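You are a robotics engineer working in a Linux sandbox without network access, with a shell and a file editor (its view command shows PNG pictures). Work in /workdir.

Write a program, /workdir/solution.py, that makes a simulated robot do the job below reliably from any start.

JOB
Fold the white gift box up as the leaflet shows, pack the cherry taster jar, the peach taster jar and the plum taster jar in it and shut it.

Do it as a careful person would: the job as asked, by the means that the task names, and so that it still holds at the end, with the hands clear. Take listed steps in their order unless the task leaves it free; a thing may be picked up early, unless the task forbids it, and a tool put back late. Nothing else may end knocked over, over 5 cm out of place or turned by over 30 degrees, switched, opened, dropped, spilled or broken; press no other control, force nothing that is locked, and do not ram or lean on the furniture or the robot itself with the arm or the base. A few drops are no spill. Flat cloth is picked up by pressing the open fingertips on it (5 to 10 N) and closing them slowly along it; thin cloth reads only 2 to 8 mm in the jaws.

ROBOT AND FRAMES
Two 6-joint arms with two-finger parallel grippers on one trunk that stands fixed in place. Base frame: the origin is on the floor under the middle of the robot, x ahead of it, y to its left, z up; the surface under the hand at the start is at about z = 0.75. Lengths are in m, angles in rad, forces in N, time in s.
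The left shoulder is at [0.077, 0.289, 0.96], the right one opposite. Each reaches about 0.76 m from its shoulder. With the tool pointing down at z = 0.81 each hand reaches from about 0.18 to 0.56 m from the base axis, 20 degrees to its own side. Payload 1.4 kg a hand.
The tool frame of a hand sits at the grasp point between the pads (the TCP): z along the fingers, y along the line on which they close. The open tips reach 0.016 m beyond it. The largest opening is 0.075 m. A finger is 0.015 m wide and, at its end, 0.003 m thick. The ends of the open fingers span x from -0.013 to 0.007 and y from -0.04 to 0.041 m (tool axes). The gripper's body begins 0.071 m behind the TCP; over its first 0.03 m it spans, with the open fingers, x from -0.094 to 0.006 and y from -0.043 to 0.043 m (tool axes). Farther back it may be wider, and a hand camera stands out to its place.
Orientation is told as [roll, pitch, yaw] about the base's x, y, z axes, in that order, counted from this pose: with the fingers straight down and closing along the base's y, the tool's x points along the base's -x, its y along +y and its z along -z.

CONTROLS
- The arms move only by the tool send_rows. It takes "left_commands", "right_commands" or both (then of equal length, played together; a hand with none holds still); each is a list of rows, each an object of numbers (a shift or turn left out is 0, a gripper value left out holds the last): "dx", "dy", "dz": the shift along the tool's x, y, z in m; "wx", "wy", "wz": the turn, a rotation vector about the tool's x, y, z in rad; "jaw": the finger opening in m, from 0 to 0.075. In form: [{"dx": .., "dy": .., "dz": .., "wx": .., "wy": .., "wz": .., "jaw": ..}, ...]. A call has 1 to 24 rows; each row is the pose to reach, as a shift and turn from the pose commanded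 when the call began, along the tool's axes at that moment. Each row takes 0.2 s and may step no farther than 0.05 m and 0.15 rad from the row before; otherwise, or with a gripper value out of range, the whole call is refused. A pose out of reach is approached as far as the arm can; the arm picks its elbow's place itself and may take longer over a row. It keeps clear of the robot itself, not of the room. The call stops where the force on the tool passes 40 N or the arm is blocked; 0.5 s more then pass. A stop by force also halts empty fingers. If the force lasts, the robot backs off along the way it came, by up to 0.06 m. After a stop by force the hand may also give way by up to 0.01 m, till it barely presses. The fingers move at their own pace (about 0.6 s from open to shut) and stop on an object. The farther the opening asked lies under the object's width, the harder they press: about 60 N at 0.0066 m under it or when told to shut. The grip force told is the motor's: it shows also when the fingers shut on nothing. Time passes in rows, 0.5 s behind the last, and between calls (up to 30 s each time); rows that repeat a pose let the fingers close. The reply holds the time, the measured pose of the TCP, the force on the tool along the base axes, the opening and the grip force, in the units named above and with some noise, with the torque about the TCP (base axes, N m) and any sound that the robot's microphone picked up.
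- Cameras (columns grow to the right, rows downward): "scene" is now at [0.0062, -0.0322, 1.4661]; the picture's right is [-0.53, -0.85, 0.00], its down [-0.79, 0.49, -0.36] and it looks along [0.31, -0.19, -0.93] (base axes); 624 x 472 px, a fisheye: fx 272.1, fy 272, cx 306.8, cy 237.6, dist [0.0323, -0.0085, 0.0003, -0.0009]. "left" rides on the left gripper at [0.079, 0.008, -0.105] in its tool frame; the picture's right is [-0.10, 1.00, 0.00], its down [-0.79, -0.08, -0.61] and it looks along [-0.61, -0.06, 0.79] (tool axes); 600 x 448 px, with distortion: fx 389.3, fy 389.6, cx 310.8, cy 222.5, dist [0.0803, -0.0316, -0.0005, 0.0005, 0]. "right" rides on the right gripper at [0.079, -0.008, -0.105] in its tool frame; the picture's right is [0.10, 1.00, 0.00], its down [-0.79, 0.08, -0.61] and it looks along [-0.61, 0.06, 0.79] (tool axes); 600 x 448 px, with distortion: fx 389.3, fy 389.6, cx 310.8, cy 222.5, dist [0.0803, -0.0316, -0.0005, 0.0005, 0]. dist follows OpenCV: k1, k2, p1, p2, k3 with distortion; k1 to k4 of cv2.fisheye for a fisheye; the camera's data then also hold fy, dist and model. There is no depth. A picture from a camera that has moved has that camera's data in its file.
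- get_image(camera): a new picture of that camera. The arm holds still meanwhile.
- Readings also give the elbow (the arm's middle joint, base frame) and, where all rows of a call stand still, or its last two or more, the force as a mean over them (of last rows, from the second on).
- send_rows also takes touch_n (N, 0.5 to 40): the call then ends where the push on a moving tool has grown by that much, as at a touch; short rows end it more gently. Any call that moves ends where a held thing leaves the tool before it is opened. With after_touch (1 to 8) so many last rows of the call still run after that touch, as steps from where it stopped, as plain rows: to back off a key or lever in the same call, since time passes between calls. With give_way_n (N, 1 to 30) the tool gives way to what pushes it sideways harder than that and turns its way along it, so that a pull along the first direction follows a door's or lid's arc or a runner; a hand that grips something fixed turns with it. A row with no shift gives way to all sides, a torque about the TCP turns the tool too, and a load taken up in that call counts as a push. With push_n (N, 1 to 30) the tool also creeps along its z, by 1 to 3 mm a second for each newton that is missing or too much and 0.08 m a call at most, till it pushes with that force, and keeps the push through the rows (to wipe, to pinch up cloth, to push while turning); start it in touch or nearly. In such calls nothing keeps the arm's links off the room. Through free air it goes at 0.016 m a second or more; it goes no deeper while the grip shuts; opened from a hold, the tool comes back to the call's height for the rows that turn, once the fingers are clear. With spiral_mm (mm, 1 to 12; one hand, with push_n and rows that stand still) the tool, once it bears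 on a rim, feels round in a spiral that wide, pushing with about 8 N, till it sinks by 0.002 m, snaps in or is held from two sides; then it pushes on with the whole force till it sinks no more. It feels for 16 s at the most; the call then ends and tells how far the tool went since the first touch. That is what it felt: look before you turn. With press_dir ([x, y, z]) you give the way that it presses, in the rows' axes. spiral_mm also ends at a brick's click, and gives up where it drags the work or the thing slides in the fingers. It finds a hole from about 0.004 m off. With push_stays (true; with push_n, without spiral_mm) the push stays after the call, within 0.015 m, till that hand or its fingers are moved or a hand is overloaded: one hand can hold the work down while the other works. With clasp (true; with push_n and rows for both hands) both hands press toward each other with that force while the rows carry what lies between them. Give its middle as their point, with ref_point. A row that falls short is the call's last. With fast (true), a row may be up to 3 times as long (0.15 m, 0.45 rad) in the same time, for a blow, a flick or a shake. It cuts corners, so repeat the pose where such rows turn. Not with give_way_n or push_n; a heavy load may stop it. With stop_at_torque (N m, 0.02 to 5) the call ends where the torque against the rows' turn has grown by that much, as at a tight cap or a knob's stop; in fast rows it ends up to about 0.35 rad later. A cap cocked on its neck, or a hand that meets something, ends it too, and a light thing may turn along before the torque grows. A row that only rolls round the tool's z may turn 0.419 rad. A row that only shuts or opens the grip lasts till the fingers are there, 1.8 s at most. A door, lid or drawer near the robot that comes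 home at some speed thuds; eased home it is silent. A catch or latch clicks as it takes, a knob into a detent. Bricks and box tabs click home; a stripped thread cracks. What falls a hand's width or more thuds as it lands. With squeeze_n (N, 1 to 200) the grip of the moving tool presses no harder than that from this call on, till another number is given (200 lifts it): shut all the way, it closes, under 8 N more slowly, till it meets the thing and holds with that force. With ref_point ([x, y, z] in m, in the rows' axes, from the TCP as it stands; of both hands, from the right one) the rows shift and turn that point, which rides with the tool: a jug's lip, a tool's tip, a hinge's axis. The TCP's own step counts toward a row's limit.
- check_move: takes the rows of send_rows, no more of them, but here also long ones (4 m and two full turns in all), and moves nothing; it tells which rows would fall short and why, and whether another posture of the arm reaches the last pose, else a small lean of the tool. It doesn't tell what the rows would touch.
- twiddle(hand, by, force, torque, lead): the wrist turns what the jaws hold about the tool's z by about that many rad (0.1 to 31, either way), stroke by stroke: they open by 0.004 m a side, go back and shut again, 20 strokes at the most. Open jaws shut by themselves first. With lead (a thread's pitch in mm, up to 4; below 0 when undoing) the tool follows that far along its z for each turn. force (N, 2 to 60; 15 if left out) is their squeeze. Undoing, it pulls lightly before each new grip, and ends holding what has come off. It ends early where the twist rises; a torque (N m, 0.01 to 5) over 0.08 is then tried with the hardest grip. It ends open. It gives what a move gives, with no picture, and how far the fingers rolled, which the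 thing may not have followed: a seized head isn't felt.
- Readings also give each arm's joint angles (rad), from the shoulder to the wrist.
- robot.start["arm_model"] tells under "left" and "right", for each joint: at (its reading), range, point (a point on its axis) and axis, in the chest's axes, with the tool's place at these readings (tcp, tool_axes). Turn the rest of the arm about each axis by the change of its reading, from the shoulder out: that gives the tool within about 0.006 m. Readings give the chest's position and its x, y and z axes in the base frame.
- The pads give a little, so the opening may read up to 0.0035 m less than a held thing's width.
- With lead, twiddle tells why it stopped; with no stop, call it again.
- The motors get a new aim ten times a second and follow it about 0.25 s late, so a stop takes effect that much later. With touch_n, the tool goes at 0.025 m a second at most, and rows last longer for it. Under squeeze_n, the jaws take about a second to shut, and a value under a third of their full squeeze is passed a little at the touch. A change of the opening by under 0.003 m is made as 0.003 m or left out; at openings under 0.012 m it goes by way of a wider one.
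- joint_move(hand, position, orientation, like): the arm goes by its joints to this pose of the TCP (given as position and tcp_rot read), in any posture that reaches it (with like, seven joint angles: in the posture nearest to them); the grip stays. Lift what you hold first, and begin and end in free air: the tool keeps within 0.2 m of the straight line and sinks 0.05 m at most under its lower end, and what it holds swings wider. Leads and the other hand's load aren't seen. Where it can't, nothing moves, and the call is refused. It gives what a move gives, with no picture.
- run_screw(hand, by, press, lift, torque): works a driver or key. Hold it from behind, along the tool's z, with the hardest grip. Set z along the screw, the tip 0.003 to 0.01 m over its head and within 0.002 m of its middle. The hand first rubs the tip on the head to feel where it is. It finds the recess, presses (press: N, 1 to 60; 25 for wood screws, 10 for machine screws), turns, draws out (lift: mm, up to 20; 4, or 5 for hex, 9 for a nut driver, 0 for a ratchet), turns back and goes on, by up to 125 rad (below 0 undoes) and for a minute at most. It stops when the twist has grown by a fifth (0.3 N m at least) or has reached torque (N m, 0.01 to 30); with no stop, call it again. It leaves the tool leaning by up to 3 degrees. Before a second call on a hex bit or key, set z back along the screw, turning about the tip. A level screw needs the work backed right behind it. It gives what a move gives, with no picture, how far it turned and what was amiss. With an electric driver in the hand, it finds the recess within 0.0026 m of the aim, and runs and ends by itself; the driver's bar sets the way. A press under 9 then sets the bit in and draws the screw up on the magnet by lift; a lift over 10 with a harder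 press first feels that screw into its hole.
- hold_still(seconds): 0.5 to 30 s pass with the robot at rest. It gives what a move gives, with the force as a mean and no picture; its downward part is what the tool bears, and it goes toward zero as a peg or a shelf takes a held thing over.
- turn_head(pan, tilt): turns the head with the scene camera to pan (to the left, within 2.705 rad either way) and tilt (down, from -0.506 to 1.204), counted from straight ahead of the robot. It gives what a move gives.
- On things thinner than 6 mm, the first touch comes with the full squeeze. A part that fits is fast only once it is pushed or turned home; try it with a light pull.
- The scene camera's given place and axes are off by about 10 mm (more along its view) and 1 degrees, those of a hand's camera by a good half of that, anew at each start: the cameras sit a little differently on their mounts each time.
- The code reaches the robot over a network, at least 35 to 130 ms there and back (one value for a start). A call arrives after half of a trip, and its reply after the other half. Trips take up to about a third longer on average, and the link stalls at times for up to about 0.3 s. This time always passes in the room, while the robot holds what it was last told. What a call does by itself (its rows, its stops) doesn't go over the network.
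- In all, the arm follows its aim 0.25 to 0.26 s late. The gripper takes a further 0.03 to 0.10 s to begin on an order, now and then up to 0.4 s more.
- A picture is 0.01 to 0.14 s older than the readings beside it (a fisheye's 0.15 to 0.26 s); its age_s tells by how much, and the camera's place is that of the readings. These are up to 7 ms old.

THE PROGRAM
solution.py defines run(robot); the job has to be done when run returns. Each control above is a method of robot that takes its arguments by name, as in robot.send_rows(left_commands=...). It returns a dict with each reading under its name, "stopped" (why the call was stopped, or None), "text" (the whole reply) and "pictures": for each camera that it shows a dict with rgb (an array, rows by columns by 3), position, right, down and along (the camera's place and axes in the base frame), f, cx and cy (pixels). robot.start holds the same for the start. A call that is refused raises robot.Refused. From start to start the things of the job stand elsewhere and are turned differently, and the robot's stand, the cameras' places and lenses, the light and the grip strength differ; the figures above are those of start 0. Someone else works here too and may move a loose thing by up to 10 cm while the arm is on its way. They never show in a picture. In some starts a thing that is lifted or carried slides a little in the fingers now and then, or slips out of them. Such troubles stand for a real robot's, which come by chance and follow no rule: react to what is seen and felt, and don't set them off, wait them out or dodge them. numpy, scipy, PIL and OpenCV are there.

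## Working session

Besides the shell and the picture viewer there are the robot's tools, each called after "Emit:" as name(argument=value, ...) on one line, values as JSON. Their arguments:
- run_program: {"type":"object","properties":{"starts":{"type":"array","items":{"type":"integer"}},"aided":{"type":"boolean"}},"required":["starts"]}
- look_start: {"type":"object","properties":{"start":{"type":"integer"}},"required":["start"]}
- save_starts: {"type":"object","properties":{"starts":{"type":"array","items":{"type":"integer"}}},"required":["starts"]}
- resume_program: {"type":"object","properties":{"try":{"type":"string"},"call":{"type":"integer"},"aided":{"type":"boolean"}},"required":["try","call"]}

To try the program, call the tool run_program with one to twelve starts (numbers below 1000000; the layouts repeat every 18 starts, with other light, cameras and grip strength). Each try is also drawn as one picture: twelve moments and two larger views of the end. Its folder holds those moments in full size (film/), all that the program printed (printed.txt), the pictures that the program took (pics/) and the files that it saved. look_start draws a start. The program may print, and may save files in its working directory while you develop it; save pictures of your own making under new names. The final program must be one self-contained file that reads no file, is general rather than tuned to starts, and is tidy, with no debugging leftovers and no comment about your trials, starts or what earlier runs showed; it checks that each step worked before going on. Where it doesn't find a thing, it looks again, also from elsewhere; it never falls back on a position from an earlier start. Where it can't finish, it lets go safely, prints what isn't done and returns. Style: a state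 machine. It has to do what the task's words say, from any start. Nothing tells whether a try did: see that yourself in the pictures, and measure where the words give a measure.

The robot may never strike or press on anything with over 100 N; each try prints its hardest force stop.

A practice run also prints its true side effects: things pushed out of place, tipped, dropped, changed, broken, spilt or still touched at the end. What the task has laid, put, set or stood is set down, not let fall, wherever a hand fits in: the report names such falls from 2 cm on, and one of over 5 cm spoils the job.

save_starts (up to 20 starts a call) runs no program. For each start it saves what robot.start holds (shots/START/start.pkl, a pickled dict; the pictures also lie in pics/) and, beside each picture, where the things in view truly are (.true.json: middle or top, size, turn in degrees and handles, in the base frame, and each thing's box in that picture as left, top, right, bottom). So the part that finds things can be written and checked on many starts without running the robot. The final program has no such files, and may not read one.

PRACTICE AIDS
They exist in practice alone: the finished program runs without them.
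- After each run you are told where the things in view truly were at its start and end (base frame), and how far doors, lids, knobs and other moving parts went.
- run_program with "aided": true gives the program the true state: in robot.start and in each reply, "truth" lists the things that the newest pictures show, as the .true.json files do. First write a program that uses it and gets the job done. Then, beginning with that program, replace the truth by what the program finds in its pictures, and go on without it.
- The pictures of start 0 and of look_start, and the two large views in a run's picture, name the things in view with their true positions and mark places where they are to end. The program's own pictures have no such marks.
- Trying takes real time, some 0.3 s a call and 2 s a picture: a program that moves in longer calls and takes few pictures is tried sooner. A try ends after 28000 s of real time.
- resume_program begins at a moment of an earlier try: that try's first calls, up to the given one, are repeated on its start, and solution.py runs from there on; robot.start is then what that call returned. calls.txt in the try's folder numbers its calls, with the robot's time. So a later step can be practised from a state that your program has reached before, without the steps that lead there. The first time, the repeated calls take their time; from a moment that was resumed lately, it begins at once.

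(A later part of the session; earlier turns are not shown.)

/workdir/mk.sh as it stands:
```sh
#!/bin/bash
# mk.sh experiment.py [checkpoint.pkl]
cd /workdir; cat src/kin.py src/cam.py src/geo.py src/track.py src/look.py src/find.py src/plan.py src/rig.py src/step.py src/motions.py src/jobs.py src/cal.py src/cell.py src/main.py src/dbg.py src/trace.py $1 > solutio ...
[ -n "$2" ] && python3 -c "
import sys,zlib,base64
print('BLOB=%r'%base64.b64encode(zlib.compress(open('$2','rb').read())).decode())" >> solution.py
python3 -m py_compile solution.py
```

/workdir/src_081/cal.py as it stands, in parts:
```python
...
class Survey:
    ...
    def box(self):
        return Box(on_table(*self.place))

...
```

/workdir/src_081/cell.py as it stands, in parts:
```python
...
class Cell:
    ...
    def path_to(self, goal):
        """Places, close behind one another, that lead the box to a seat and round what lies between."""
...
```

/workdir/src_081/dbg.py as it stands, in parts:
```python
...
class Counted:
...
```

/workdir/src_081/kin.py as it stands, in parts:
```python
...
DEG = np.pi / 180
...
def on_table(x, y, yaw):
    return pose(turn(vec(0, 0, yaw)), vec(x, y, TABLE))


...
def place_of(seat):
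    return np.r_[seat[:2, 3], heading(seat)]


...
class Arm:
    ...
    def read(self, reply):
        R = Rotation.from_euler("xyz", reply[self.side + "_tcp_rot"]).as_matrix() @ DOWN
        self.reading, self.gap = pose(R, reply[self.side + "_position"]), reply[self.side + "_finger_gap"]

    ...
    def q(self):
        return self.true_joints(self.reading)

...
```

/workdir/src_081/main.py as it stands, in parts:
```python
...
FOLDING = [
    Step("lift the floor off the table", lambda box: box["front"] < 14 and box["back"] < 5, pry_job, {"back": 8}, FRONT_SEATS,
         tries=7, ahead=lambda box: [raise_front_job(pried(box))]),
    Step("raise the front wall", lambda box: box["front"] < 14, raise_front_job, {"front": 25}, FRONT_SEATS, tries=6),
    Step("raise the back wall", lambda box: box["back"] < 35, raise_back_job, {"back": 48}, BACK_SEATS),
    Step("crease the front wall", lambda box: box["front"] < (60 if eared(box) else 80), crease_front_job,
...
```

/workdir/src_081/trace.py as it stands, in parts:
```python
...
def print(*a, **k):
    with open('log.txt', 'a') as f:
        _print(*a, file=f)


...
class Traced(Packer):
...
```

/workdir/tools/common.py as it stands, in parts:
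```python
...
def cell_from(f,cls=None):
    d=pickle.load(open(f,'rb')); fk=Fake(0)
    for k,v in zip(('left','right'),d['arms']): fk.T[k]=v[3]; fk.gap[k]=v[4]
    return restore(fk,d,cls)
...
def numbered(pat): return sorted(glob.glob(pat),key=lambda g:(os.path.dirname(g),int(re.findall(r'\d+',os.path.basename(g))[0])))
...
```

View /workdir/view/a.png

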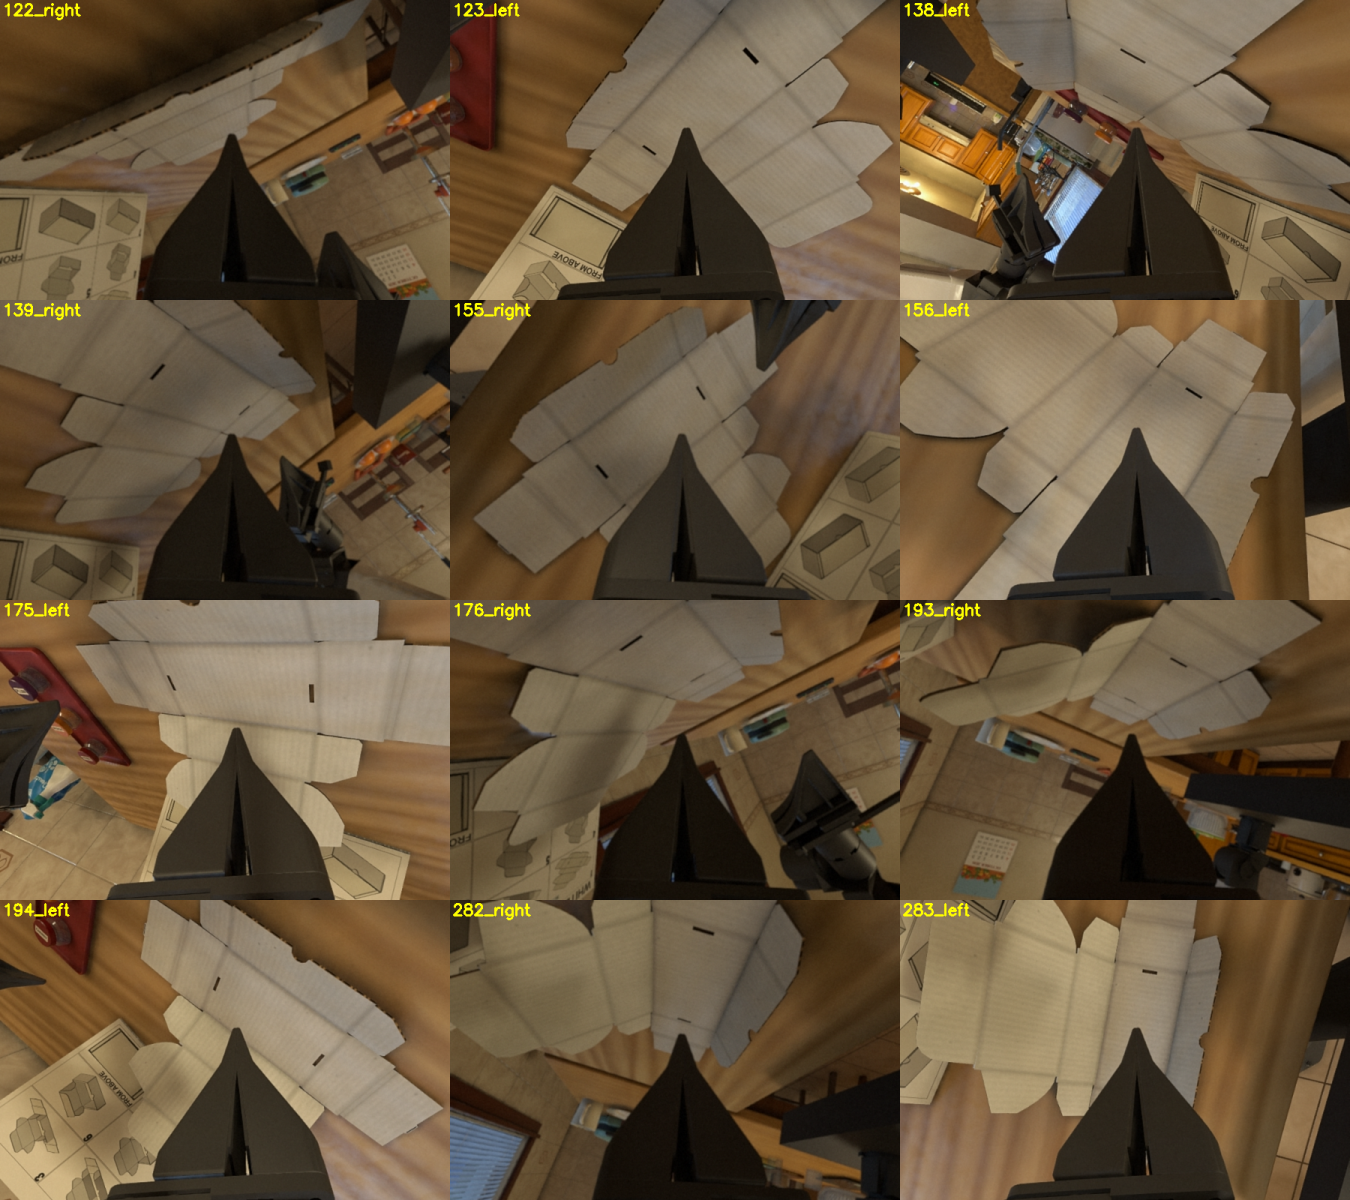

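```bash
cd /workdir; grep -v "send_rows$\|get_image$" runs/082_start139/calls.txt | head -40 | tr '\n' ';'; echo; grep -v "send_rows$\|get_image$" runs/082_start126/calls.txt | head -30 | tr '\n' ';'; cat runs/082_start111/pics/175_left.json | head -c 900; cat tools/brief.py tools/log.py; cat go.sh
```

```text
1 1.6 s turn_head;112 305.5 s joint_move;133 356.5 s joint_move;244 611.9 s hold_still;288 720.9 s hold_still;653 1495.6 s hold_still;676 1545.7 s hold_still;708 1615.9 s hold_still;726 1651.7 s hold_still;764 1736.1 s hold_still;789 1787.3 s hold_still;813 1844.7 s hold_still;829 1882.2 s hold_still;
1 1.3 s turn_head;107 272.2 s joint_move;115 288.6 s joint_move;146 369.3 s hold_still;178 455.2 s hold_still;568 1306.0 s hold_still;590 1356.5 s hold_still;622 1423.7 s hold_still;640 1460.7 s hold_still;664 1507.9 s hold_still;687 1555.7 s hold_still;709 1608.3 s hold_still;{"position": [0.2355, 0.357, 0.9819], "right": [0.2925, 0.8648, -0.4082], "down": [0.6635, 0.1239, 0.7379], "along": [0.6888, -0.4866, -0.5375], "f": 389.3, "cx": 310.8, "cy": 222.5, "fy": 389.6, "dist": [0.0803, -0.0316, -0.0005, 0.0005, 0], "model": "radial", "age_s": 0.12}# brief.py RUN START...: one line per start of what was planned, and all troubles
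import sys,re
run=sys.argv[1]
for st in sys.argv[2:]:
    L=open(f'/workdir/runs/{run}_start{st}/log.txt').read().split('\n'); out=[]; last=None
    for l in L:
        m=re.match(r'(\d+) plan (.*): (\w) cost (\d+) room (\S+) cpu \d+ ?(->.*)?',l)
        if m:
            t=''.join(w[0] if i else w[:2] for i,w in enumerate(m[2].replace('the ','').split()))
            s=('>' if m[6] else '!'*(float(m[5])<0.45)+'.')
            out.append((' %s:%s'%(m[1],t) if t!=last else '')+s); last=t
        elif re.match(r'[a-z_]+: ',l): out.append(' [%s]'%l.replace('the ','')[:75])
        elif 'ALARM' in l: out.append('A')
        elif 'would meet' in l: out.append(' [meet %s %s]'%(l.split()[0],re.search(r'meet the (\S+ ?\w*)',l)[1]))
        elif 'SEEK' in l: out.append('S')
        elif 'Traceback' in l: out.append(' CRASH')
        elif 'look3' in l or 'look2' in l:
            e=[x for x in re.findall(r'[a-zA-Z]+[+-]\d+',l.split('ERR')[-1].split('cpu')[0].split(' ',3)[-1]) if abs(int(re.search(r'[+-]\d+',x)[0]))>11 and x[0]!='y'] if 'ERR' in l else []
            if e: out.append('{%s}'%','.join(e))
    print(st,''.join(out))
#!/usr/bin/env python3
# log.py RUN START [from to] [-v]: compact log
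import sys,re,glob,os
a=[x for x in sys.argv[1:] if x[0]!='-']; v='-v' in sys.argv
d=glob.glob('/workdir/runs/%s_start%s'%(a[0],a[1]))[0]
f=d+'/log.txt' if os.path.exists(d+'/log.txt') else d+'/printed.txt'
lo,hi=(int(a[2]),int(a[3])) if len(a)>2 else (0,1e9)
t=0; last={}
for l in open(f):
    l=l.rstrip(); m=re.match(r'(\d+) ',l)
    if m: t=int(m[1])
    if not lo<=t<=hi: continue
    if not v and ('   . ' in l or re.match(r'\d+ (--|do) ',l)): continue
    if not v and ' look1 ' in l[:12] and float(l.split()[2][2:])>0.45: continue
    if ' look' in l[:12] and ' box(' in l:
        head,rest=l.split(' box(',1); w=head.split(); cur=dict(x.split('=') for x in w[3:] if '=' in x)
        ch=' '.join('%s=%s'%(k,x) for k,x in cur.items() if abs(int(x)-int(last.get(k,0)))>4); last=cur
        p=rest.split(')')[0].split(); e=rest.split('ERR')[1].split() if 'ERR' in rest else []
        bad=[x for x in e[3:-2] if abs(int(re.search(r'[+-]\d+',x)[0]))>6]
        l='%s L%s %s (%s %s %s) E%s %s'%(w[0],w[2][3:],ch,p[0][1:],p[1],p[3],','.join(e[:2]),' '.join(bad))
    l=l.replace('plan ','P ').replace(' the ',' ').replace('cost ','').replace('room ','').replace('0.','.')
    print(l[:int(os.environ.get('W',170))])
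#!/bin/bash
# go.sh exp run [call]: build with the run's checkpoint (latest if no call)
cd /workdir; d=$(ls -d runs/$2_*|head -1); n=${3:-$(ls $d | grep -o '^cp[0-9]*' | tr -d cp | sort -n | tail -1)}
./mk.sh exp/$1.py $d/cp$n.pkl && echo "$d call $n"
```

```bash
cd /workdir; cat > exp/e48.py <<'EOF'
def run(robot):
    c = Traced(Counted(robot))
    c.LIMIT = 800
    c.STOP = lambda c: c.box["front"] > 78 and c.step is FOLDING[4]
    c.run()
EOF
./mk.sh exp/e48.py
```

```text
(no output)
```

Emit:
run_program(starts=[111,139,126,129], aided=true)

```text
start 111: the program ran to its end; ended at 386 s after 159 calls; force stops 0; side effects: none; picture: runs/083_start111/film.png
truly, at the start (base frame, m): white gift box middle [0.393, 0.142, 0.751], turned -56.0 degrees; cherry taster jar middle [0.543, -0.19, 0.773], turned 86.0 degrees; white gift box inside top [0.396, 0.145, 0.753], turned -56.0 degrees; peach taster jar middle [0.463, -0.185, 0.773], turned 86.0 degrees; plum taster jar middle [0.383, -0.18, 0.773], turned 86.0 degrees; white gift box front wall middle [0.325, 0.097, 0.751], turned to 0.0 degrees (shut 90.0, open 0.0); white gift box left front ear middle [0.263, 0.19, 0.751], turned to -0.0 degrees (shut 90.0, open 0.0); white gift box left outer wall middle [0.324, 0.245, 0.751], turned to -0.0 degrees (shut 90.0, open 0.0); white gift box left wall top middle [0.305, 0.273, 0.751], turned to -0.0 degrees (shut 90.0, open 0.0); white gift box right front ear middle [0.389, 0.004, 0.751], turned to -0.0 degrees (shut 90.0, open 0.0); white gift box left inner wall middle [0.286, 0.3, 0.751], turned to -0.0 degrees (shut 90.0, open 0.0); white gift box back wall middle [0.461, 0.188, 0.751], turned to -0.0 degrees (shut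 90.0, open 0.0); white gift box left back ear middle [0.397, 0.281, 0.751], turned to 0.0 degrees (shut 90.0, open 0.0); white gift box right outer wall middle [0.462, 0.04, 0.751], turned to -0.0 degrees (shut 90.0, open 0.0); white gift box right wall top middle [0.481, 0.012, 0.751], turned to -0.0 degrees (shut 90.0, open 0.0); white gift box right back ear middle [0.523, 0.094, 0.751], turned to 0.0 degrees (shut 90.0, open 0.0)
truly, at the end (base frame, m): white gift box middle [0.397, 0.034, 0.751], turned 20.0 degrees; cherry taster jar middle [0.543, -0.19, 0.773], turned 86.0 degrees; white gift box inside top [0.396, 0.038, 0.753], turned 20.0 degrees; peach taster jar middle [0.463, -0.185, 0.773], turned 86.0 degrees; plum taster jar middle [0.383, -0.18, 0.773], turned 86.0 degrees; white gift box tuck flap middle [0.34, 0.192, 0.899], turned to 1.4 degrees (shut 90.0, open 0.0); white gift box lid middle [0.356, 0.148, 0.838], turned to 0.9 degrees (shut 90.0, open 0.0); white gift box right lid wing middle [0.454, 0.183, 0.838], turned to 0.1 degrees (shut 90.0, open 0.0); white gift box left lid wing middle [0.258, 0.113, 0.838], turned to -0.0 degrees (shut 90.0, open 0.0); white gift box front wall middle [0.414, -0.012, 0.782], turned to 95.5 degrees (shut 90.0, open 0.0); white gift box left front ear middle [0.318, -0.062, 0.782], turned to -41.8 degrees (shut 90.0, open 0.0); white gift box back wall middle [0.373, 0.101, 0.775], turned to 50.7 degrees (shut 90.0, open 0.0); taster jar tray middle [0.463, -0.185, 0.755], turned 86.0 degrees; white gift box right back ear middle [0.479, 0.138, 0.774], turned to 0.1 degrees (shut 90.0, open 0.0); white gift box right front ear middle [0.519, 0.01, 0.782], turned to -41.8 degrees (shut 90.0, open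 0.0); white gift box left back ear middle [0.268, 0.062, 0.774], turned to 0.1 degrees (shut 90.0, open 0.0)
truly, parts that move: white gift box front wall turns from 90 (shut) to 0 (open) degrees: 0 at the start, 0 to 159.9 on the way, 95.5 at the end; white gift box left front ear turns from 90 (shut) to 0 (open) degrees: -0 at the start, -74.5 to -0 on the way, -41.8 at the end; white gift box left outer wall turns from 90 (shut) to 0 (open) degrees: -0 at the start, -0 to 1.1 on the way, 0 at the end; white gift box left wall top turns from 90 (shut) to 0 (open) degrees: -0 at the start, -0 to 0.3 on the way, 0.3 at the end; white gift box right front ear turns from 90 (shut) to 0 (open) degrees: -0 at the start, -74.5 to -0 on the way, -41.8 at the end; white gift box left inner wall turns from 90 (shut) to 0 (open) degrees: -0 at the start, -0 to -0 on the way, -0 at the end; white gift box back wall turns from 90 (shut) to 0 (open) degrees: -0 at the start, -0 to 105 on the way, 50.7 at the end; white gift box left back ear turns from 90 (shut) to 0 (open) degrees: 0 at the start, 0 to 0.1 on the way, 0.1 at the end
END 385 ['crease the back wall', 'fold the right front ear in'] troubles 0 crashes 0

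start 139: the program ran to its end; ended at 651 s after 243 calls; force stops 0; side effects: none; picture: runs/083_start139/film.png
truly, at the start (base frame, m): white gift box middle [0.332, 0.126, 0.751], turned -67.0 degrees; cherry taster jar middle [0.257, -0.329, 0.773], turned -27.0 degrees; white gift box inside top [0.335, 0.127, 0.753], turned -67.0 degrees; peach taster jar middle [0.293, -0.257, 0.773], turned -27.0 degrees; plum taster jar middle [0.33, -0.186, 0.773], turned -27.0 degrees; taster jar tray middle [0.293, -0.257, 0.755], turned -27.0 degrees; white gift box front wall middle [0.256, 0.094, 0.751], turned to 0.0 degrees (shut 90.0, open 0.0); white gift box right front ear middle [0.301, -0.009, 0.751], turned to -0.0 degrees (shut 90.0, open 0.0); white gift box right outer wall middle [0.38, 0.012, 0.751], turned to -0.0 degrees (shut 90.0, open 0.0); white gift box left front ear middle [0.214, 0.198, 0.751], turned to -0.0 degrees (shut 90.0, open 0.0); white gift box right wall top middle [0.393, -0.02, 0.751], turned to -0.0 degrees (shut 90.0, open 0.0); white gift box back wall middle [0.408, 0.158, 0.751], turned to -0.0 degrees (shut 90.0, open 0.0); white gift box left outer wall middle [0.284, 0.24, 0.751], turned to -0.0 degrees (shut 90.0, open 0.0); white gift box right inner wall middle [0.406, -0.05, 0.751], turned to -0.0 degrees (shut 90.0, open 0.0); white gift box right back ear middle [0.45, 0.053, 0.751], turned to 0.0 degrees (shut 90.0, open 0.0); white gift box left wall top middle [0.271, 0.271, 0.751], turned to -0.0 degrees (shut 90.0, open 0.0)
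truly, at the end (base frame, m): white gift box middle [0.208, 0.215, 0.752], turned -14.0 degrees; cherry taster jar middle [0.257, -0.329, 0.773], turned -27.0 degrees; white gift box inside top [0.209, 0.219, 0.753], turned -14.0 degrees; peach taster jar middle [0.293, -0.257, 0.773], turned -27.0 degrees; plum taster jar middle [0.33, -0.186, 0.773], turned -27.0 degrees; white gift box tuck flap middle [0.266, 0.447, 0.752], turned to 0.1 degrees (shut 90.0, open 0.0); white gift box lid middle [0.247, 0.372, 0.752], turned to 0.0 degrees (shut 90.0, open 0.0); white gift box left lid wing middle [0.146, 0.397, 0.752], turned to 0.1 degrees (shut 90.0, open 0.0); white gift box right lid wing middle [0.348, 0.347, 0.752], turned to 0.1 degrees (shut 90.0, open 0.0); white gift box back wall middle [0.228, 0.294, 0.752], turned to -0.0 degrees (shut 90.0, open 0.0); taster jar tray middle [0.293, -0.257, 0.755], turned -27.0 degrees; white gift box right back ear middle [0.337, 0.266, 0.752], turned to 0.1 degrees (shut 90.0, open 0.0); white gift box right outer wall middle [0.328, 0.185, 0.752], turned to 0.0 degrees (shut 90.0, open 0.0); white gift box right wall top middle [0.361, 0.177, 0.752], turned to -0.0 degrees (shut 90.0, open 0.0); white gift box right inner wall middle [0.393, 0.169, 0.752], turned to 0.0 degrees (shut 90.0, open 0.0); white gift box front wall middle [0.188, 0.135, 0.752], turned to 0.0 degrees (shut 90.0, open 0.0)
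truly, parts that move: white gift box front wall turns from 90 (shut) to 0 (open) degrees: 0 at the start, 0 to 0 on the way, 0 at the end; white gift box right front ear turns from 90 (shut) to 0 (open) degrees: -0 at the start, -0 to -0 on the way, 0 at the end; white gift box right outer wall turns from 90 (shut) to 0 (open) degrees: -0 at the start, -0 to -0 on the way, 0 at the end; white gift box left front ear turns from 90 (shut) to 0 (open) degrees: -0 at the start, -0 to 0.1 on the way, 0.1 at the end; white gift box right wall top turns from 90 (shut) to 0 (open) degrees: -0 at the start, -0 to -0 on the way, -0 at the end; white gift box back wall turns from 90 (shut) to 0 (open) degrees: -0 at the start, -0 to -0 on the way, -0 at the end; white gift box left outer wall turns from 90 (shut) to 0 (open) degrees: -0 at the start, -0.2 to -0 on the way, -0.2 at the end; white gift box right inner wall turns from 90 (shut) to 0 (open) degrees: -0 at the start, -0 to -0 on the way, 0 at the end
END 650 ['lift the floor off the table', 'raise the front wall'] troubles 6 crashes 0

start 126: the program ran to its end; ended at 489 s after 195 calls; force stops 0; side effects: none; picture: runs/083_start126/film.png
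truly, at the start (base frame, m): white gift box middle [0.439, 0.144, 0.751], turned 48.0 degrees; cherry taster jar middle [0.357, -0.165, 0.773], turned -96.0 degrees; white gift box inside top [0.437, 0.146, 0.753], turned 48.0 degrees; peach taster jar middle [0.437, -0.173, 0.773], turned -96.0 degrees; plum taster jar middle [0.517, -0.181, 0.773], turned -96.0 degrees; white gift box left back ear middle [0.304, 0.114, 0.751], turned to 0.0 degrees (shut 90.0, open 0.0); white gift box left lid wing middle [0.249, 0.175, 0.751], turned to 0.0 degrees (shut 90.0, open 0.0); white gift box left outer wall middle [0.357, 0.051, 0.751], turned to -0.0 degrees (shut 90.0, open 0.0); white gift box back wall middle [0.378, 0.199, 0.751], turned to -0.0 degrees (shut 90.0, open 0.0); white gift box left wall top middle [0.334, 0.026, 0.751], turned to -0.0 degrees (shut 90.0, open 0.0); white gift box lid middle [0.319, 0.252, 0.751], turned to -0.0 degrees (shut 90.0, open 0.0); white gift box left inner wall middle [0.312, 0.002, 0.751], turned to -0.0 degrees (shut 90.0, open 0.0); white gift box left front ear middle [0.424, 0.006, 0.751], turned to -0.0 degrees (shut 90.0, open 0.0); white gift box tuck flap middle [0.262, 0.303, 0.751], turned to -0.0 degrees (shut 90.0, open 0.0); white gift box front wall middle [0.5, 0.089, 0.751], turned to 0.0 degrees (shut 90.0, open 0.0); white gift box right back ear middle [0.455, 0.281, 0.751], turned to 0.0 degrees (shut 90.0, open 0.0)
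truly, at the end (base frame, m): white gift box middle [0.398, 0.117, 0.752], turned -157.0 degrees; cherry taster jar middle [0.357, -0.165, 0.773], turned -96.0 degrees; white gift box inside top [0.399, 0.113, 0.753], turned -157.0 degrees; peach taster jar middle [0.437, -0.173, 0.773], turned -96.0 degrees; plum taster jar middle [0.517, -0.181, 0.773], turned -96.0 degrees; white gift box tuck flap middle [0.465, -0.041, 0.895], turned to 1.4 degrees (shut 90.0, open 0.0); white gift box right lid wing middle [0.35, -0.038, 0.836], turned to 0.0 degrees (shut 90.0, open 0.0); white gift box lid middle [0.446, 0.003, 0.836], turned to 0.2 degrees (shut 90.0, open 0.0); white gift box front wall middle [0.379, 0.161, 0.782], turned to 96.0 degrees (shut 90.0, open 0.0); white gift box left front ear middle [0.47, 0.217, 0.782], turned to -43.4 degrees (shut 90.0, open 0.0); white gift box right front ear middle [0.275, 0.134, 0.782], turned to -43.4 degrees (shut 90.0, open 0.0); white gift box left lid wing middle [0.542, 0.044, 0.836], turned to 0.2 degrees (shut 90.0, open 0.0); white gift box right back ear middle [0.322, 0.008, 0.774], turned to 0.0 degrees (shut 90.0, open 0.0); white gift box back wall middle [0.426, 0.051, 0.775], turned to 49.7 degrees (shut 90.0, open 0.0); white gift box left outer wall middle [0.512, 0.165, 0.751], turned to -0.0 degrees (shut 90.0, open 0.0); white gift box left wall top middle [0.543, 0.179, 0.752], turned to 0.1 degrees (shut 90.0, open 0.0)
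truly, parts that move: white gift box left back ear turns from 90 (shut) to 0 (open) degrees: 0 at the start, 0 to 0 on the way, 0 at the end; white gift box left lid wing turns from 90 (shut) to 0 (open) degrees: 0 at the start, 0 to 0.2 on the way, 0.2 at the end; white gift box left outer wall turns from 90 (shut) to 0 (open) degrees: -0 at the start, -0 to 0.8 on the way, -0 at the end; white gift box back wall turns from 90 (shut) to 0 (open) degrees: -0 at the start, -0 to 102.6 on the way, 49.7 at the end; white gift box left wall top turns from 90 (shut) to 0 (open) degrees: -0 at the start, -0.2 to 0.2 on the way, 0.1 at the end; white gift box lid turns from 90 (shut) to 0 (open) degrees: -0 at the start, -0.8 to 9.8 on the way, 0.2 at the end; white gift box left inner wall turns from 90 (shut) to 0 (open) degrees: -0 at the start, -0 to 0.1 on the way, 0.1 at the end; white gift box left front ear turns from 90 (shut) to 0 (open) degrees: -0 at the start, -76.2 to -0 on the way, -43.4 at the end
END 488 ['crease the back wall', 'fold the right front ear in'] troubles 0 crashes 0

start 129: the program ran to its end; ended at 376 s after 149 calls; force stops 0; side effects: none; picture: runs/083_start129/film.png
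truly, at the start (base frame, m): white gift box middle [0.393, 0.142, 0.751], turned -56.0 degrees; cherry taster jar middle [0.543, -0.19, 0.773], turned 86.0 degrees; white gift box inside top [0.396, 0.145, 0.753], turned -56.0 degrees; peach taster jar middle [0.463, -0.185, 0.773], turned 86.0 degrees; plum taster jar middle [0.383, -0.18, 0.773], turned 86.0 degrees; white gift box front wall middle [0.325, 0.097, 0.751], turned to 0.0 degrees (shut 90.0, open 0.0); white gift box left front ear middle [0.263, 0.19, 0.751], turned to -0.0 degrees (shut 90.0, open 0.0); white gift box left outer wall middle [0.324, 0.245, 0.751], turned to -0.0 degrees (shut 90.0, open 0.0); white gift box left wall top middle [0.305, 0.273, 0.751], turned to -0.0 degrees (shut 90.0, open 0.0); white gift box right front ear middle [0.389, 0.004, 0.751], turned to -0.0 degrees (shut 90.0, open 0.0); white gift box back wall middle [0.461, 0.188, 0.751], turned to -0.0 degrees (shut 90.0, open 0.0); white gift box left inner wall middle [0.286, 0.3, 0.751], turned to -0.0 degrees (shut 90.0, open 0.0); white gift box left back ear middle [0.397, 0.281, 0.751], turned to 0.0 degrees (shut 90.0, open 0.0); white gift box right outer wall middle [0.462, 0.04, 0.751], turned to -0.0 degrees (shut 90.0, open 0.0); white gift box right wall top middle [0.481, 0.012, 0.751], turned to -0.0 degrees (shut 90.0, open 0.0); white gift box right back ear middle [0.523, 0.094, 0.751], turned to 0.0 degrees (shut 90.0, open 0.0)
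truly, at the end (base frame, m): white gift box middle [0.4, 0.0, 0.751], turned -2.0 degrees; cherry taster jar middle [0.543, -0.19, 0.773], turned 86.0 degrees; white gift box inside top [0.4, 0.004, 0.753], turned -2.0 degrees; peach taster jar middle [0.463, -0.185, 0.773], turned 86.0 degrees; plum taster jar middle [0.383, -0.18, 0.773], turned 86.0 degrees; white gift box tuck flap middle [0.407, 0.166, 0.899], turned to 1.3 degrees (shut 90.0, open 0.0); taster jar tray middle [0.463, -0.185, 0.755], turned 86.0 degrees; white gift box front wall middle [0.398, -0.049, 0.782], turned to 95.7 degrees (shut 90.0, open 0.0); white gift box left front ear middle [0.291, -0.06, 0.782], turned to -42.6 degrees (shut 90.0, open 0.0); white gift box lid middle [0.405, 0.12, 0.838], turned to 1.0 degrees (shut 90.0, open 0.0); white gift box right lid wing middle [0.509, 0.116, 0.838], turned to 0.0 degrees (shut 90.0, open 0.0); white gift box right front ear middle [0.504, -0.069, 0.782], turned to -42.6 degrees (shut 90.0, open 0.0); white gift box left lid wing middle [0.301, 0.124, 0.838], turned to 0.1 degrees (shut 90.0, open 0.0); white gift box left outer wall middle [0.276, 0.005, 0.752], turned to 0.0 degrees (shut 90.0, open 0.0); white gift box back wall middle [0.403, 0.07, 0.775], turned to 51.1 degrees (shut 90.0, open 0.0); white gift box left wall top middle [0.242, 0.006, 0.752], turned to -0.1 degrees (shut 90.0, open 0.0)
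truly, parts that move: white gift box front wall turns from 90 (shut) to 0 (open) degrees: 0 at the start, 0 to 160.1 on the way, 95.7 at the end; white gift box left front ear turns from 90 (shut) to 0 (open) degrees: -0 at the start, -75 to -0 on the way, -42.6 at the end; white gift box left outer wall turns from 90 (shut) to 0 (open) degrees: -0 at the start, -0 to 1.3 on the way, 0 at the end; white gift box left wall top turns from 90 (shut) to 0 (open) degrees: -0 at the start, -0.1 to -0 on the way, -0.1 at the end; white gift box right front ear turns from 90 (shut) to 0 (open) degrees: -0 at the start, -75 to -0 on the way, -42.6 at the end; white gift box back wall turns from 90 (shut) to 0 (open) degrees: -0 at the start, -0 to 105.1 on the way, 51.1 at the end; white gift box left inner wall turns from 90 (shut) to 0 (open) degrees: -0 at the start, -0 to 0.1 on the way, 0 at the end; white gift box left back ear turns from 90 (shut) to 0 (open) degrees: 0 at the start, 0 to 0.1 on the way, 0.1 at the end
END 374 ['crease the back wall', 'fold the right front ear in'] troubles 0 crashes 0
```

```bash
cd /workdir; python3 tools/brief.py 083 111 126 129 139; W=190 python3 tools/log.py 083 139 100 460 -v
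```

```text
111  130:lifot>. 213:rafw.A. 259:rabw>. 340:crfw. 385:crbw>
126  137:lifot>. 209:rafw. 242:rabw>>>. 397:crfw>. 488:crbw>
129  131:lifot>. 213:rafw. 243:rabw>. 326:crfw. 374:crbw>
139  132:lifot>>>>>>>>> [plan: no way to lift floor off table] [plan: no way to lift floor off table] [plan: no way to lift floor off table] [plan: no way to lift floor off table] [plan: no way to lift floor off table] [plan: no way to lift floor off table] [plan: no way to lift floor off table]
132 cal  box(.335 .128 .750 y-67 t0) |  (332 126 y-67 t0)
132 -- PLAN n54
132 P lift floor off table: l 8 .80 cpu 10 -> (.39 .12 28)
132 -- RESEAT n54
159 do Drag+Drag l -.11 .17 -.03 .01 -3.17 -.01 .03 -3.17 -.03 -.03 -.06 -.13 -2.11 -.40 .24 -2.02 .33 .13 -1.17
169    . r -27,-34,1 F -1,1,-7 g0 ft8/11 |  (332 126 y-67 t0)
174    . r -115,75,-1 F -5,5,-10 g0 ft6/20 |  (386 235 y-59 t0)
175    . r -117,78,0 F -3,3,-7 g0 ft0/7 |  (387 238 y-60 t0)
176    . r -111,72,47 F 0,-1,1 g0 ft4/9 |  (388 241 y-60 t0)
176 -- INSPECT n63
176 L.87  (.391 .242 y-60) E3,1 
183 L.90  (.391 .242 y-60) E3,1 
183 -- PLAN n69
183 P lift floor off table: l 7 1.03 cpu 5 -> (.39 .14 30)
183 -- RESEAT n69
197 do Drag+Drag l -.05 .24 .13 .10 .61 -.12 .10 .64 -.01 -.09 -.07 .07 .20 -.11 .33 .13 .39 .24 -1.05
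208    . r -1,-101,0 F -2,2,-8 g0 ft8/8 |  (388 241 y-60 t0)
213    . r 6,-24,-1 F -2,5,-9 g0 ft8/14 |  (429 286 y-50 t0)
214    . r 6,-22,0 F -1,3,-6 g0 ft5/6 |  (430 286 y-50 t0)
216    . r 6,-22,51 F 0,1,-1 g0 ft3/11 |  (432 288 y-50 t0)
216 -- INSPECT n79
216 L.87  (.435 .289 y-50) E3,1 
223 L.91  (.435 .290 y-50) E3,2 
223 -- PLAN n85
223 P lift floor off table: l 5 1.59 cpu 6 -> (.39 .15 30)
223 -- RESEAT n85
238 do Drag+Drag r -.03 -.10 -.55 .29 .95 -.36 .39 .74 .07 .09 .00 .00 -3.48 -.00 .00 -3.48 .43 .29 -.86
246    . l 55,80,2 F 1,1,-7 g0 ft7/10 |  (432 288 y-50 t0)
251    . l -89,67,3 F -1,-2,-5 g0 ft9/11 |  (358 358 y-41 t0)
252    . l -88,67,3 F -1,-1,-2 g0 ft3/7 |  (357 357 y-41 t0)
254    . l -90,61,54 F -1,0,2 g0 ft3/5 |  (357 357 y-41 t0)
254 -- INSPECT n93
254 L.88  (.359 .359 y-41) E2,2 
261 L.93  (.359 .360 y-41) E2,3 
261 -- PLAN n99
261 P lift floor off table: l 5 1.55 cpu 5 -> (.39 .18 30)
261 -- RESEAT n99
273 do Drag+Drag r -.02 -.10 -.84 .48 1.07 -.47 .52 .80 .11 .08 -.00 .00 -1.05 .00 -.00 -1.05 .36 .36 -.72
284    . l 107,70,2 F 0,1,-7 g0 ft8/17 |  (359 360 y-42 t0)
288    . l 69,87,2 F -1,-3,-5 g0 ft5/9 |  (344 387 y-36 t0)
289    . l 67,87,3 F -1,-1,-2 g0 ft2/4 |  (342 386 y-36 t0)
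291    . l 61,82,53 F 0,-1,2 g0 ft1/10 |  (341 387 y-37 t0)
291 -- INSPECT n108
291 L.83  (.344 .388 y-36) E3,1 
298 L.87  (.343 .388 y-36) E2,1 
298 -- PLAN n114
298 P lift floor off table: l 7 .92 cpu 7 -> (.39 .20 30)
298 -- RESEAT n114
313 do Drag+Drag l .06 .14 .02 .03 .12 .01 .03 .12 -.01 -.10 -.86 .58 1.05 -.61 .74 .69 .34 .39 -.63
319    . r 0,-114,-5 F -5,6,-8 g0 ft6/12 |  (342 389 y-37 t0)
324    . r 213,-148,-4 F 5,-4,-5 g0 ft6/8 |  (271 368 y-49 t0)
325    . r 213,-148,-2 F 3,-3,-3 g0 ft2/6 |  (271 368 y-49 t0)
327    . r 251,-175,32 F 1,-1,1 g0 ft1/3 |  (271 368 y-49 t0)
327 -- INSPECT n122
327 L.23  (.337 .378 y61) E66,10 
334 L.85  (.273 .369 y-49) E2,1 
342 L.90  (.273 .369 y-49) E2,1 
342 -- PLAN n131
342 P lift floor off table: l 5 1.57 cpu 4 -> (.39 .21 30)
342 -- RESEAT n131
363 do Drag+Drag r .12 -.09 -.13 .31 -3.69 -.04 .56 -2.95 -.05 .09 .00 -.21 .77 -.34 .37 .75 .27 .37 -.85
368    . l -49,100,3 F 0,-1,-7 g0 ft8/17 |  (271 368 y-49 t0)
372    . l -32,146,3 F -2,1,-7 g0 ft7/11 |  (338 378 y-34 t0)
373    . l -33,147,4 F -1,0,-4 g0 ft4/7 |  (339 379 y-34 t0)
374    . l -21,128,49 F 0,0,0 g0 ft2/10 |  (339 380 y-33 t0)
374 -- INSPECT n139
374 L.78  (.345 .380 y-33) E6,0 
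379 L.91  (.342 .381 y-33) E3,1 
379 -- PLAN n145
379 P lift floor off table: l 4 1.26 cpu 5 -> (.39 .21 30)
379 -- RESEAT n145
395 do Drag+Drag r -.02 -.10 -.80 .59 .98 -.52 .78 .56 .02 .24 .01 .02 -.44 .01 .01 -.44 .34 .38 -.58
400    . l 19,226,1 F 0,1,-7 g0 ft7/17 |  (339 380 y-33 t0)
407    . l -80,27,3 F -1,-2,-6 g0 ft5/7 |  (273 285 y-10 t0)
408    . l -81,29,3 F 0,-1,-1 g0 ft2/4 |  (273 285 y-10 t0)
410    . l -82,26,56 F 0,0,0 g0 ft1/5 |  (273 285 y-10 t0)
410 -- INSPECT n154
410 L.63  (.274 .286 y-10) E1,1 
415 L.73  (.274 .287 y-10) E1,2 
415 -- PLAN n160
415 P lift floor off table: l 2 1.22 cpu 4 -> (.39 .21 30)
415 -- RESEAT n160
430 do Drag+Drag r .00 -.10 -.01 .71 1.67 -.22 .30 2.79 .02 .24 .10 .79 .08 -.43 -.59 -.52 .27 .29 -.17
437    . l 14,233,4 F 0,7,-12 g0 ft11/21 |  (276 301 y-11 t0)
444    . l -22,114,3 F -3,-5,-11 g0 ft12/13 |  (214 219 y-15 t0)
445    . l -27,112,3 F -2,-3,-6 g0 ft7/5 |  (210 216 y-14 t0)
447    . l -19,122,44 F 1,1,2 g0 ft4/6 |  (208 215 y-14 t0)
447 -- INSPECT n169
447 L.56  (.211 .216 y-14) E3,1 
452 L.64  (.210 .217 y-14) E2,2 
452 -- PLAN n175
452 P lift floor off table: l 3 1.58 cpu 4 -> (.39 .21 30)
452 -- RESEAT n175
452 -- PLAN n175
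plan: no way to lift floor off table
452 -- RECOVER n175
```

View /workdir/runs/083_start139/film.png

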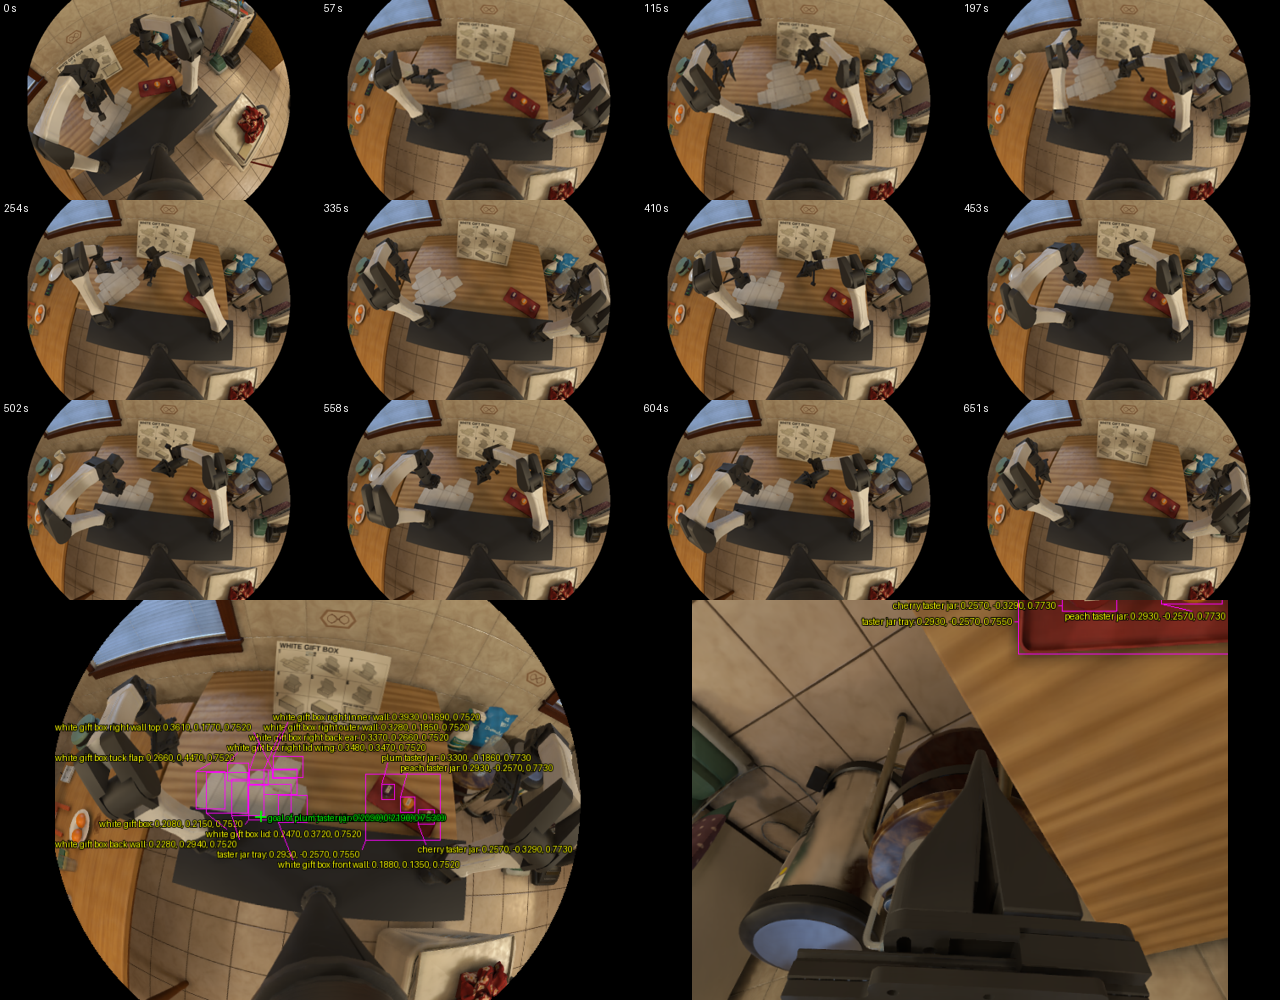

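```bash
cd /workdir; sed -n 80,135p src/dbg.py; ls runs/083_start139 | grep cp | tr '\n' ' '; cat > /tmp/t2.py <<'EOF'
exec(open('/workdir/tools/common.py').read())
goals=[(.39,.12,28),(.39,.14,30),(.39,.15,30),(.39,.18,30),(.39,.20,30),(.39,.21,30),(.39,.21,30),(.39,.21,30)]
for f,g in zip(numbered('/workdir/runs/083_start139/cp*.pkl'),goals):
    c=cell_from(f,Packer)
    p=c.path_to(on_table(g[0],g[1],g[2]*DEG))
    print(os.path.basename(f),' '.join('(%d %d %d)'%(*q[:2]*1000,q[2]/DEG) for q in p[::3]))
print('leaflet',place_of(c.leaflet.seat),c.leaflet.half,'tray',place_of(c.tray.seat),'table',place_of(c.table))
EOF
OMP_NUM_THREADS=1 python3 /tmp/t2.py
```

```text
def restore(robot, d, cls=None):
    if isinstance(d, str):
        d = pickle.loads(zlib.decompress(base64.b64decode(d)))
    c = (cls or Packer)(Counted(robot, d['start'], d['n']))
    for a, v in zip(c.arms, d['arms']):
        a.error, a.aim, a.jaw, a.reading, a.gap = v
    for a in c.arms: a.lens.size, a.lens.rgb = np.array([600, 448]), np.zeros((448, 600, 3), np.uint8)
    c.rig.scene_error, c.box, c.table = d['scene'], Box(*d['box']), d['table']
    c.tray, c.leaflet = [Slab(*seat[:2, 3], heading(seat), *(2 * half), *rest) for seat, half, *rest in d['things'][:2]]
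    c.leaflet.back[0] -= 0.42 * c.leaflet.back[2]
    c.jars, c.packed, c.calibrated = d.get('jars', {}), d.get('packed', {}), True
    if c.jars: c.tray.top = TRAY[2]
    c.rig.reply = robot.start
    TRUE.update(d['true'])
    c.more = d['more']
    c.clicked = {s for s in FOLDING if s.title in c.more.get('clicked', ()) or ('clicked' not in c.more and s.latches and not s.due(c.box))}
    for p, v in zip(c.palettes.values(), d.get('palettes', ())): p.counts = np.frombuffer(zlib.decompress(v), np.float32).reshape(p.counts.shape).copy()
    return c


def explain(ch, limit=0.8):
    if not VERBOSE: return print('  %s cost %.0f room %.2f at %.2f %.2f %d' % (ch.arms[0].side[0], ch.cost, ch.room, *ch.x[-3:-1], ch.x[-1] / DEG))
    job, arms = ch.job, ch.arms
    x = ch.x[None]; seats = on_table(*x[:, -3:].T); keys = job.keys(x)
    flaws = job.rooms(arms, x)[1]
    out = ['%s cost %.1f room %.2f flaws %.1f seat %.1f' % (arms[0].side[0], ch.cost, ch.room, (flaws ** 2).sum(), cost_of(job.cell.seat_lack(seats))[0])]
    centres, now = [], {}
    for h, (arm, ks) in enumerate(zip(arms, keys)):
        q, give, room = job.reach(arm, seats, ks)
        if room.min() < limit: out.append('%d.%d %s %.1f' % (h, room.argmin() % len(ks), ['lee', 'aimlee', 'lag', 'table', 'jump'][room.argmin() // len(ks)], room.min()))
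        centres.append(both_balls(arm, q, np.array([k.gap for k in ks]), give))
        r = room_around(centres[-1], job.cell.things)[:, 0]
        if r.min() < limit: out.append('%d.%d obst %.1f b%d' % (h, r.min(1).argmin(), r.min(), r.min(0).argmin()))
    for h, (m, part) in enumerate(zip(job.motions, np.split(x.T, job.cuts))):
        if min([9] + [r[0] for r in m.rooms(*part)]) < limit: out.append('%d own' % h)
    for moment in moments(keys):
        for hand, i in moment.items(): now[hand] = keys[hand][i], centres[hand][:, i]
        box = keys[hand][i].box or box
        for h, (k, at) in now.items():
            r = room_at(at[0], box, seats, k.touched, k.depth)[0]
            if r.min() < limit and (h == hand or r.min() < 0.6): out.append('%d.%d box(h%d) %.1f b%d' % (hand, i, h, r.min(), r.argmin()))
        if len(now) == 2:
            r = room_between(now[0][1], now[1][1]).min()
            if r < limit: out.append('%d.%d arms %.1f' % (hand, i, r))
    print('  ' + '; '.join(out)[:300]); print('  x', ' '.join('%.2f' % v if abs(v) < 10 else '%d' % v for v in ch.x))




def push(self):
    """The force that the fingertips exert, from how far the joints trail their aims."""
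    q = self.chain.inverse(self.reading)[0]
    trust = 1 / np.array([0.6, 0.8, 0.6, 0.1, 0.1, 0.1])
    torque = STIFFNESS * (self.chain.inverse(self.aim)[0] - q)
    return np.linalg.lstsq(self.levers(q)[:, :3] * trust[:, None], torque * trust, rcond=None)[0]
cp114.pkl cp131.pkl cp145.pkl cp160.pkl cp175.pkl cp195.pkl cp203.pkl cp211.pkl cp219.pkl cp233.pkl cp241.pkl cp54.pkl cp69.pkl cp85.pkl cp99.pkl cp54.pkl (334 127 -67) (341 126 -55) (363 125 -43) (385 169 -31) (392 213 -19) (384 242 -7) (391 271 4) (383 225 16) (390 120 27)
cp69.pkl (391 241 -59) (375 244 -48) (390 231 -37) (390 263 -26) (390 325 -14) (390 328 -3) (405 315 7) (390 242 18) (390 140 29)
cp85.pkl (434 289 -49) (399 287 -39) (393 299 -29) (388 327 -19) (397 354 -9) (406 337 0) (401 304 10) (395 272 20) (390 150 29)
cp99.pkl (359 360 -41) (378 367 -32) (396 360 -23) (400 367 -14) (404 360 -5) (408 337 3) (397 300 12) (401 262 21) (390 180 29)
cp114.pkl (343 388 -36) (363 394 -28) (399 371 -19) (405 377 -11) (411 354 -3) (402 330 5) (408 307 13) (399 268 21) (390 200 29)
cp131.pkl (273 368 -48) (347 363 -39) (362 374 -29) (392 369 -19) (391 364 -9) (406 344 0) (405 309 10) (405 274 20) (390 210 29)
cp145.pkl (342 380 -33) (378 389 -25) (399 368 -17) (405 376 -9) (411 355 -1) (402 319 6) (408 297 14) (399 261 22) (390 210 29)
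cp160.pkl (274 286 -9) (393 337 -4) (408 342 0) (407 333 5) (407 308 10) (406 298 15) (406 274 20) (390 249 25) (390 210 29)
leaflet [ 0.706  0.067 -0.052] [0.1  0.21] tray [ 0.294 -0.252 -0.48 ] table [ 0.178 -0.468 -0.026]
```

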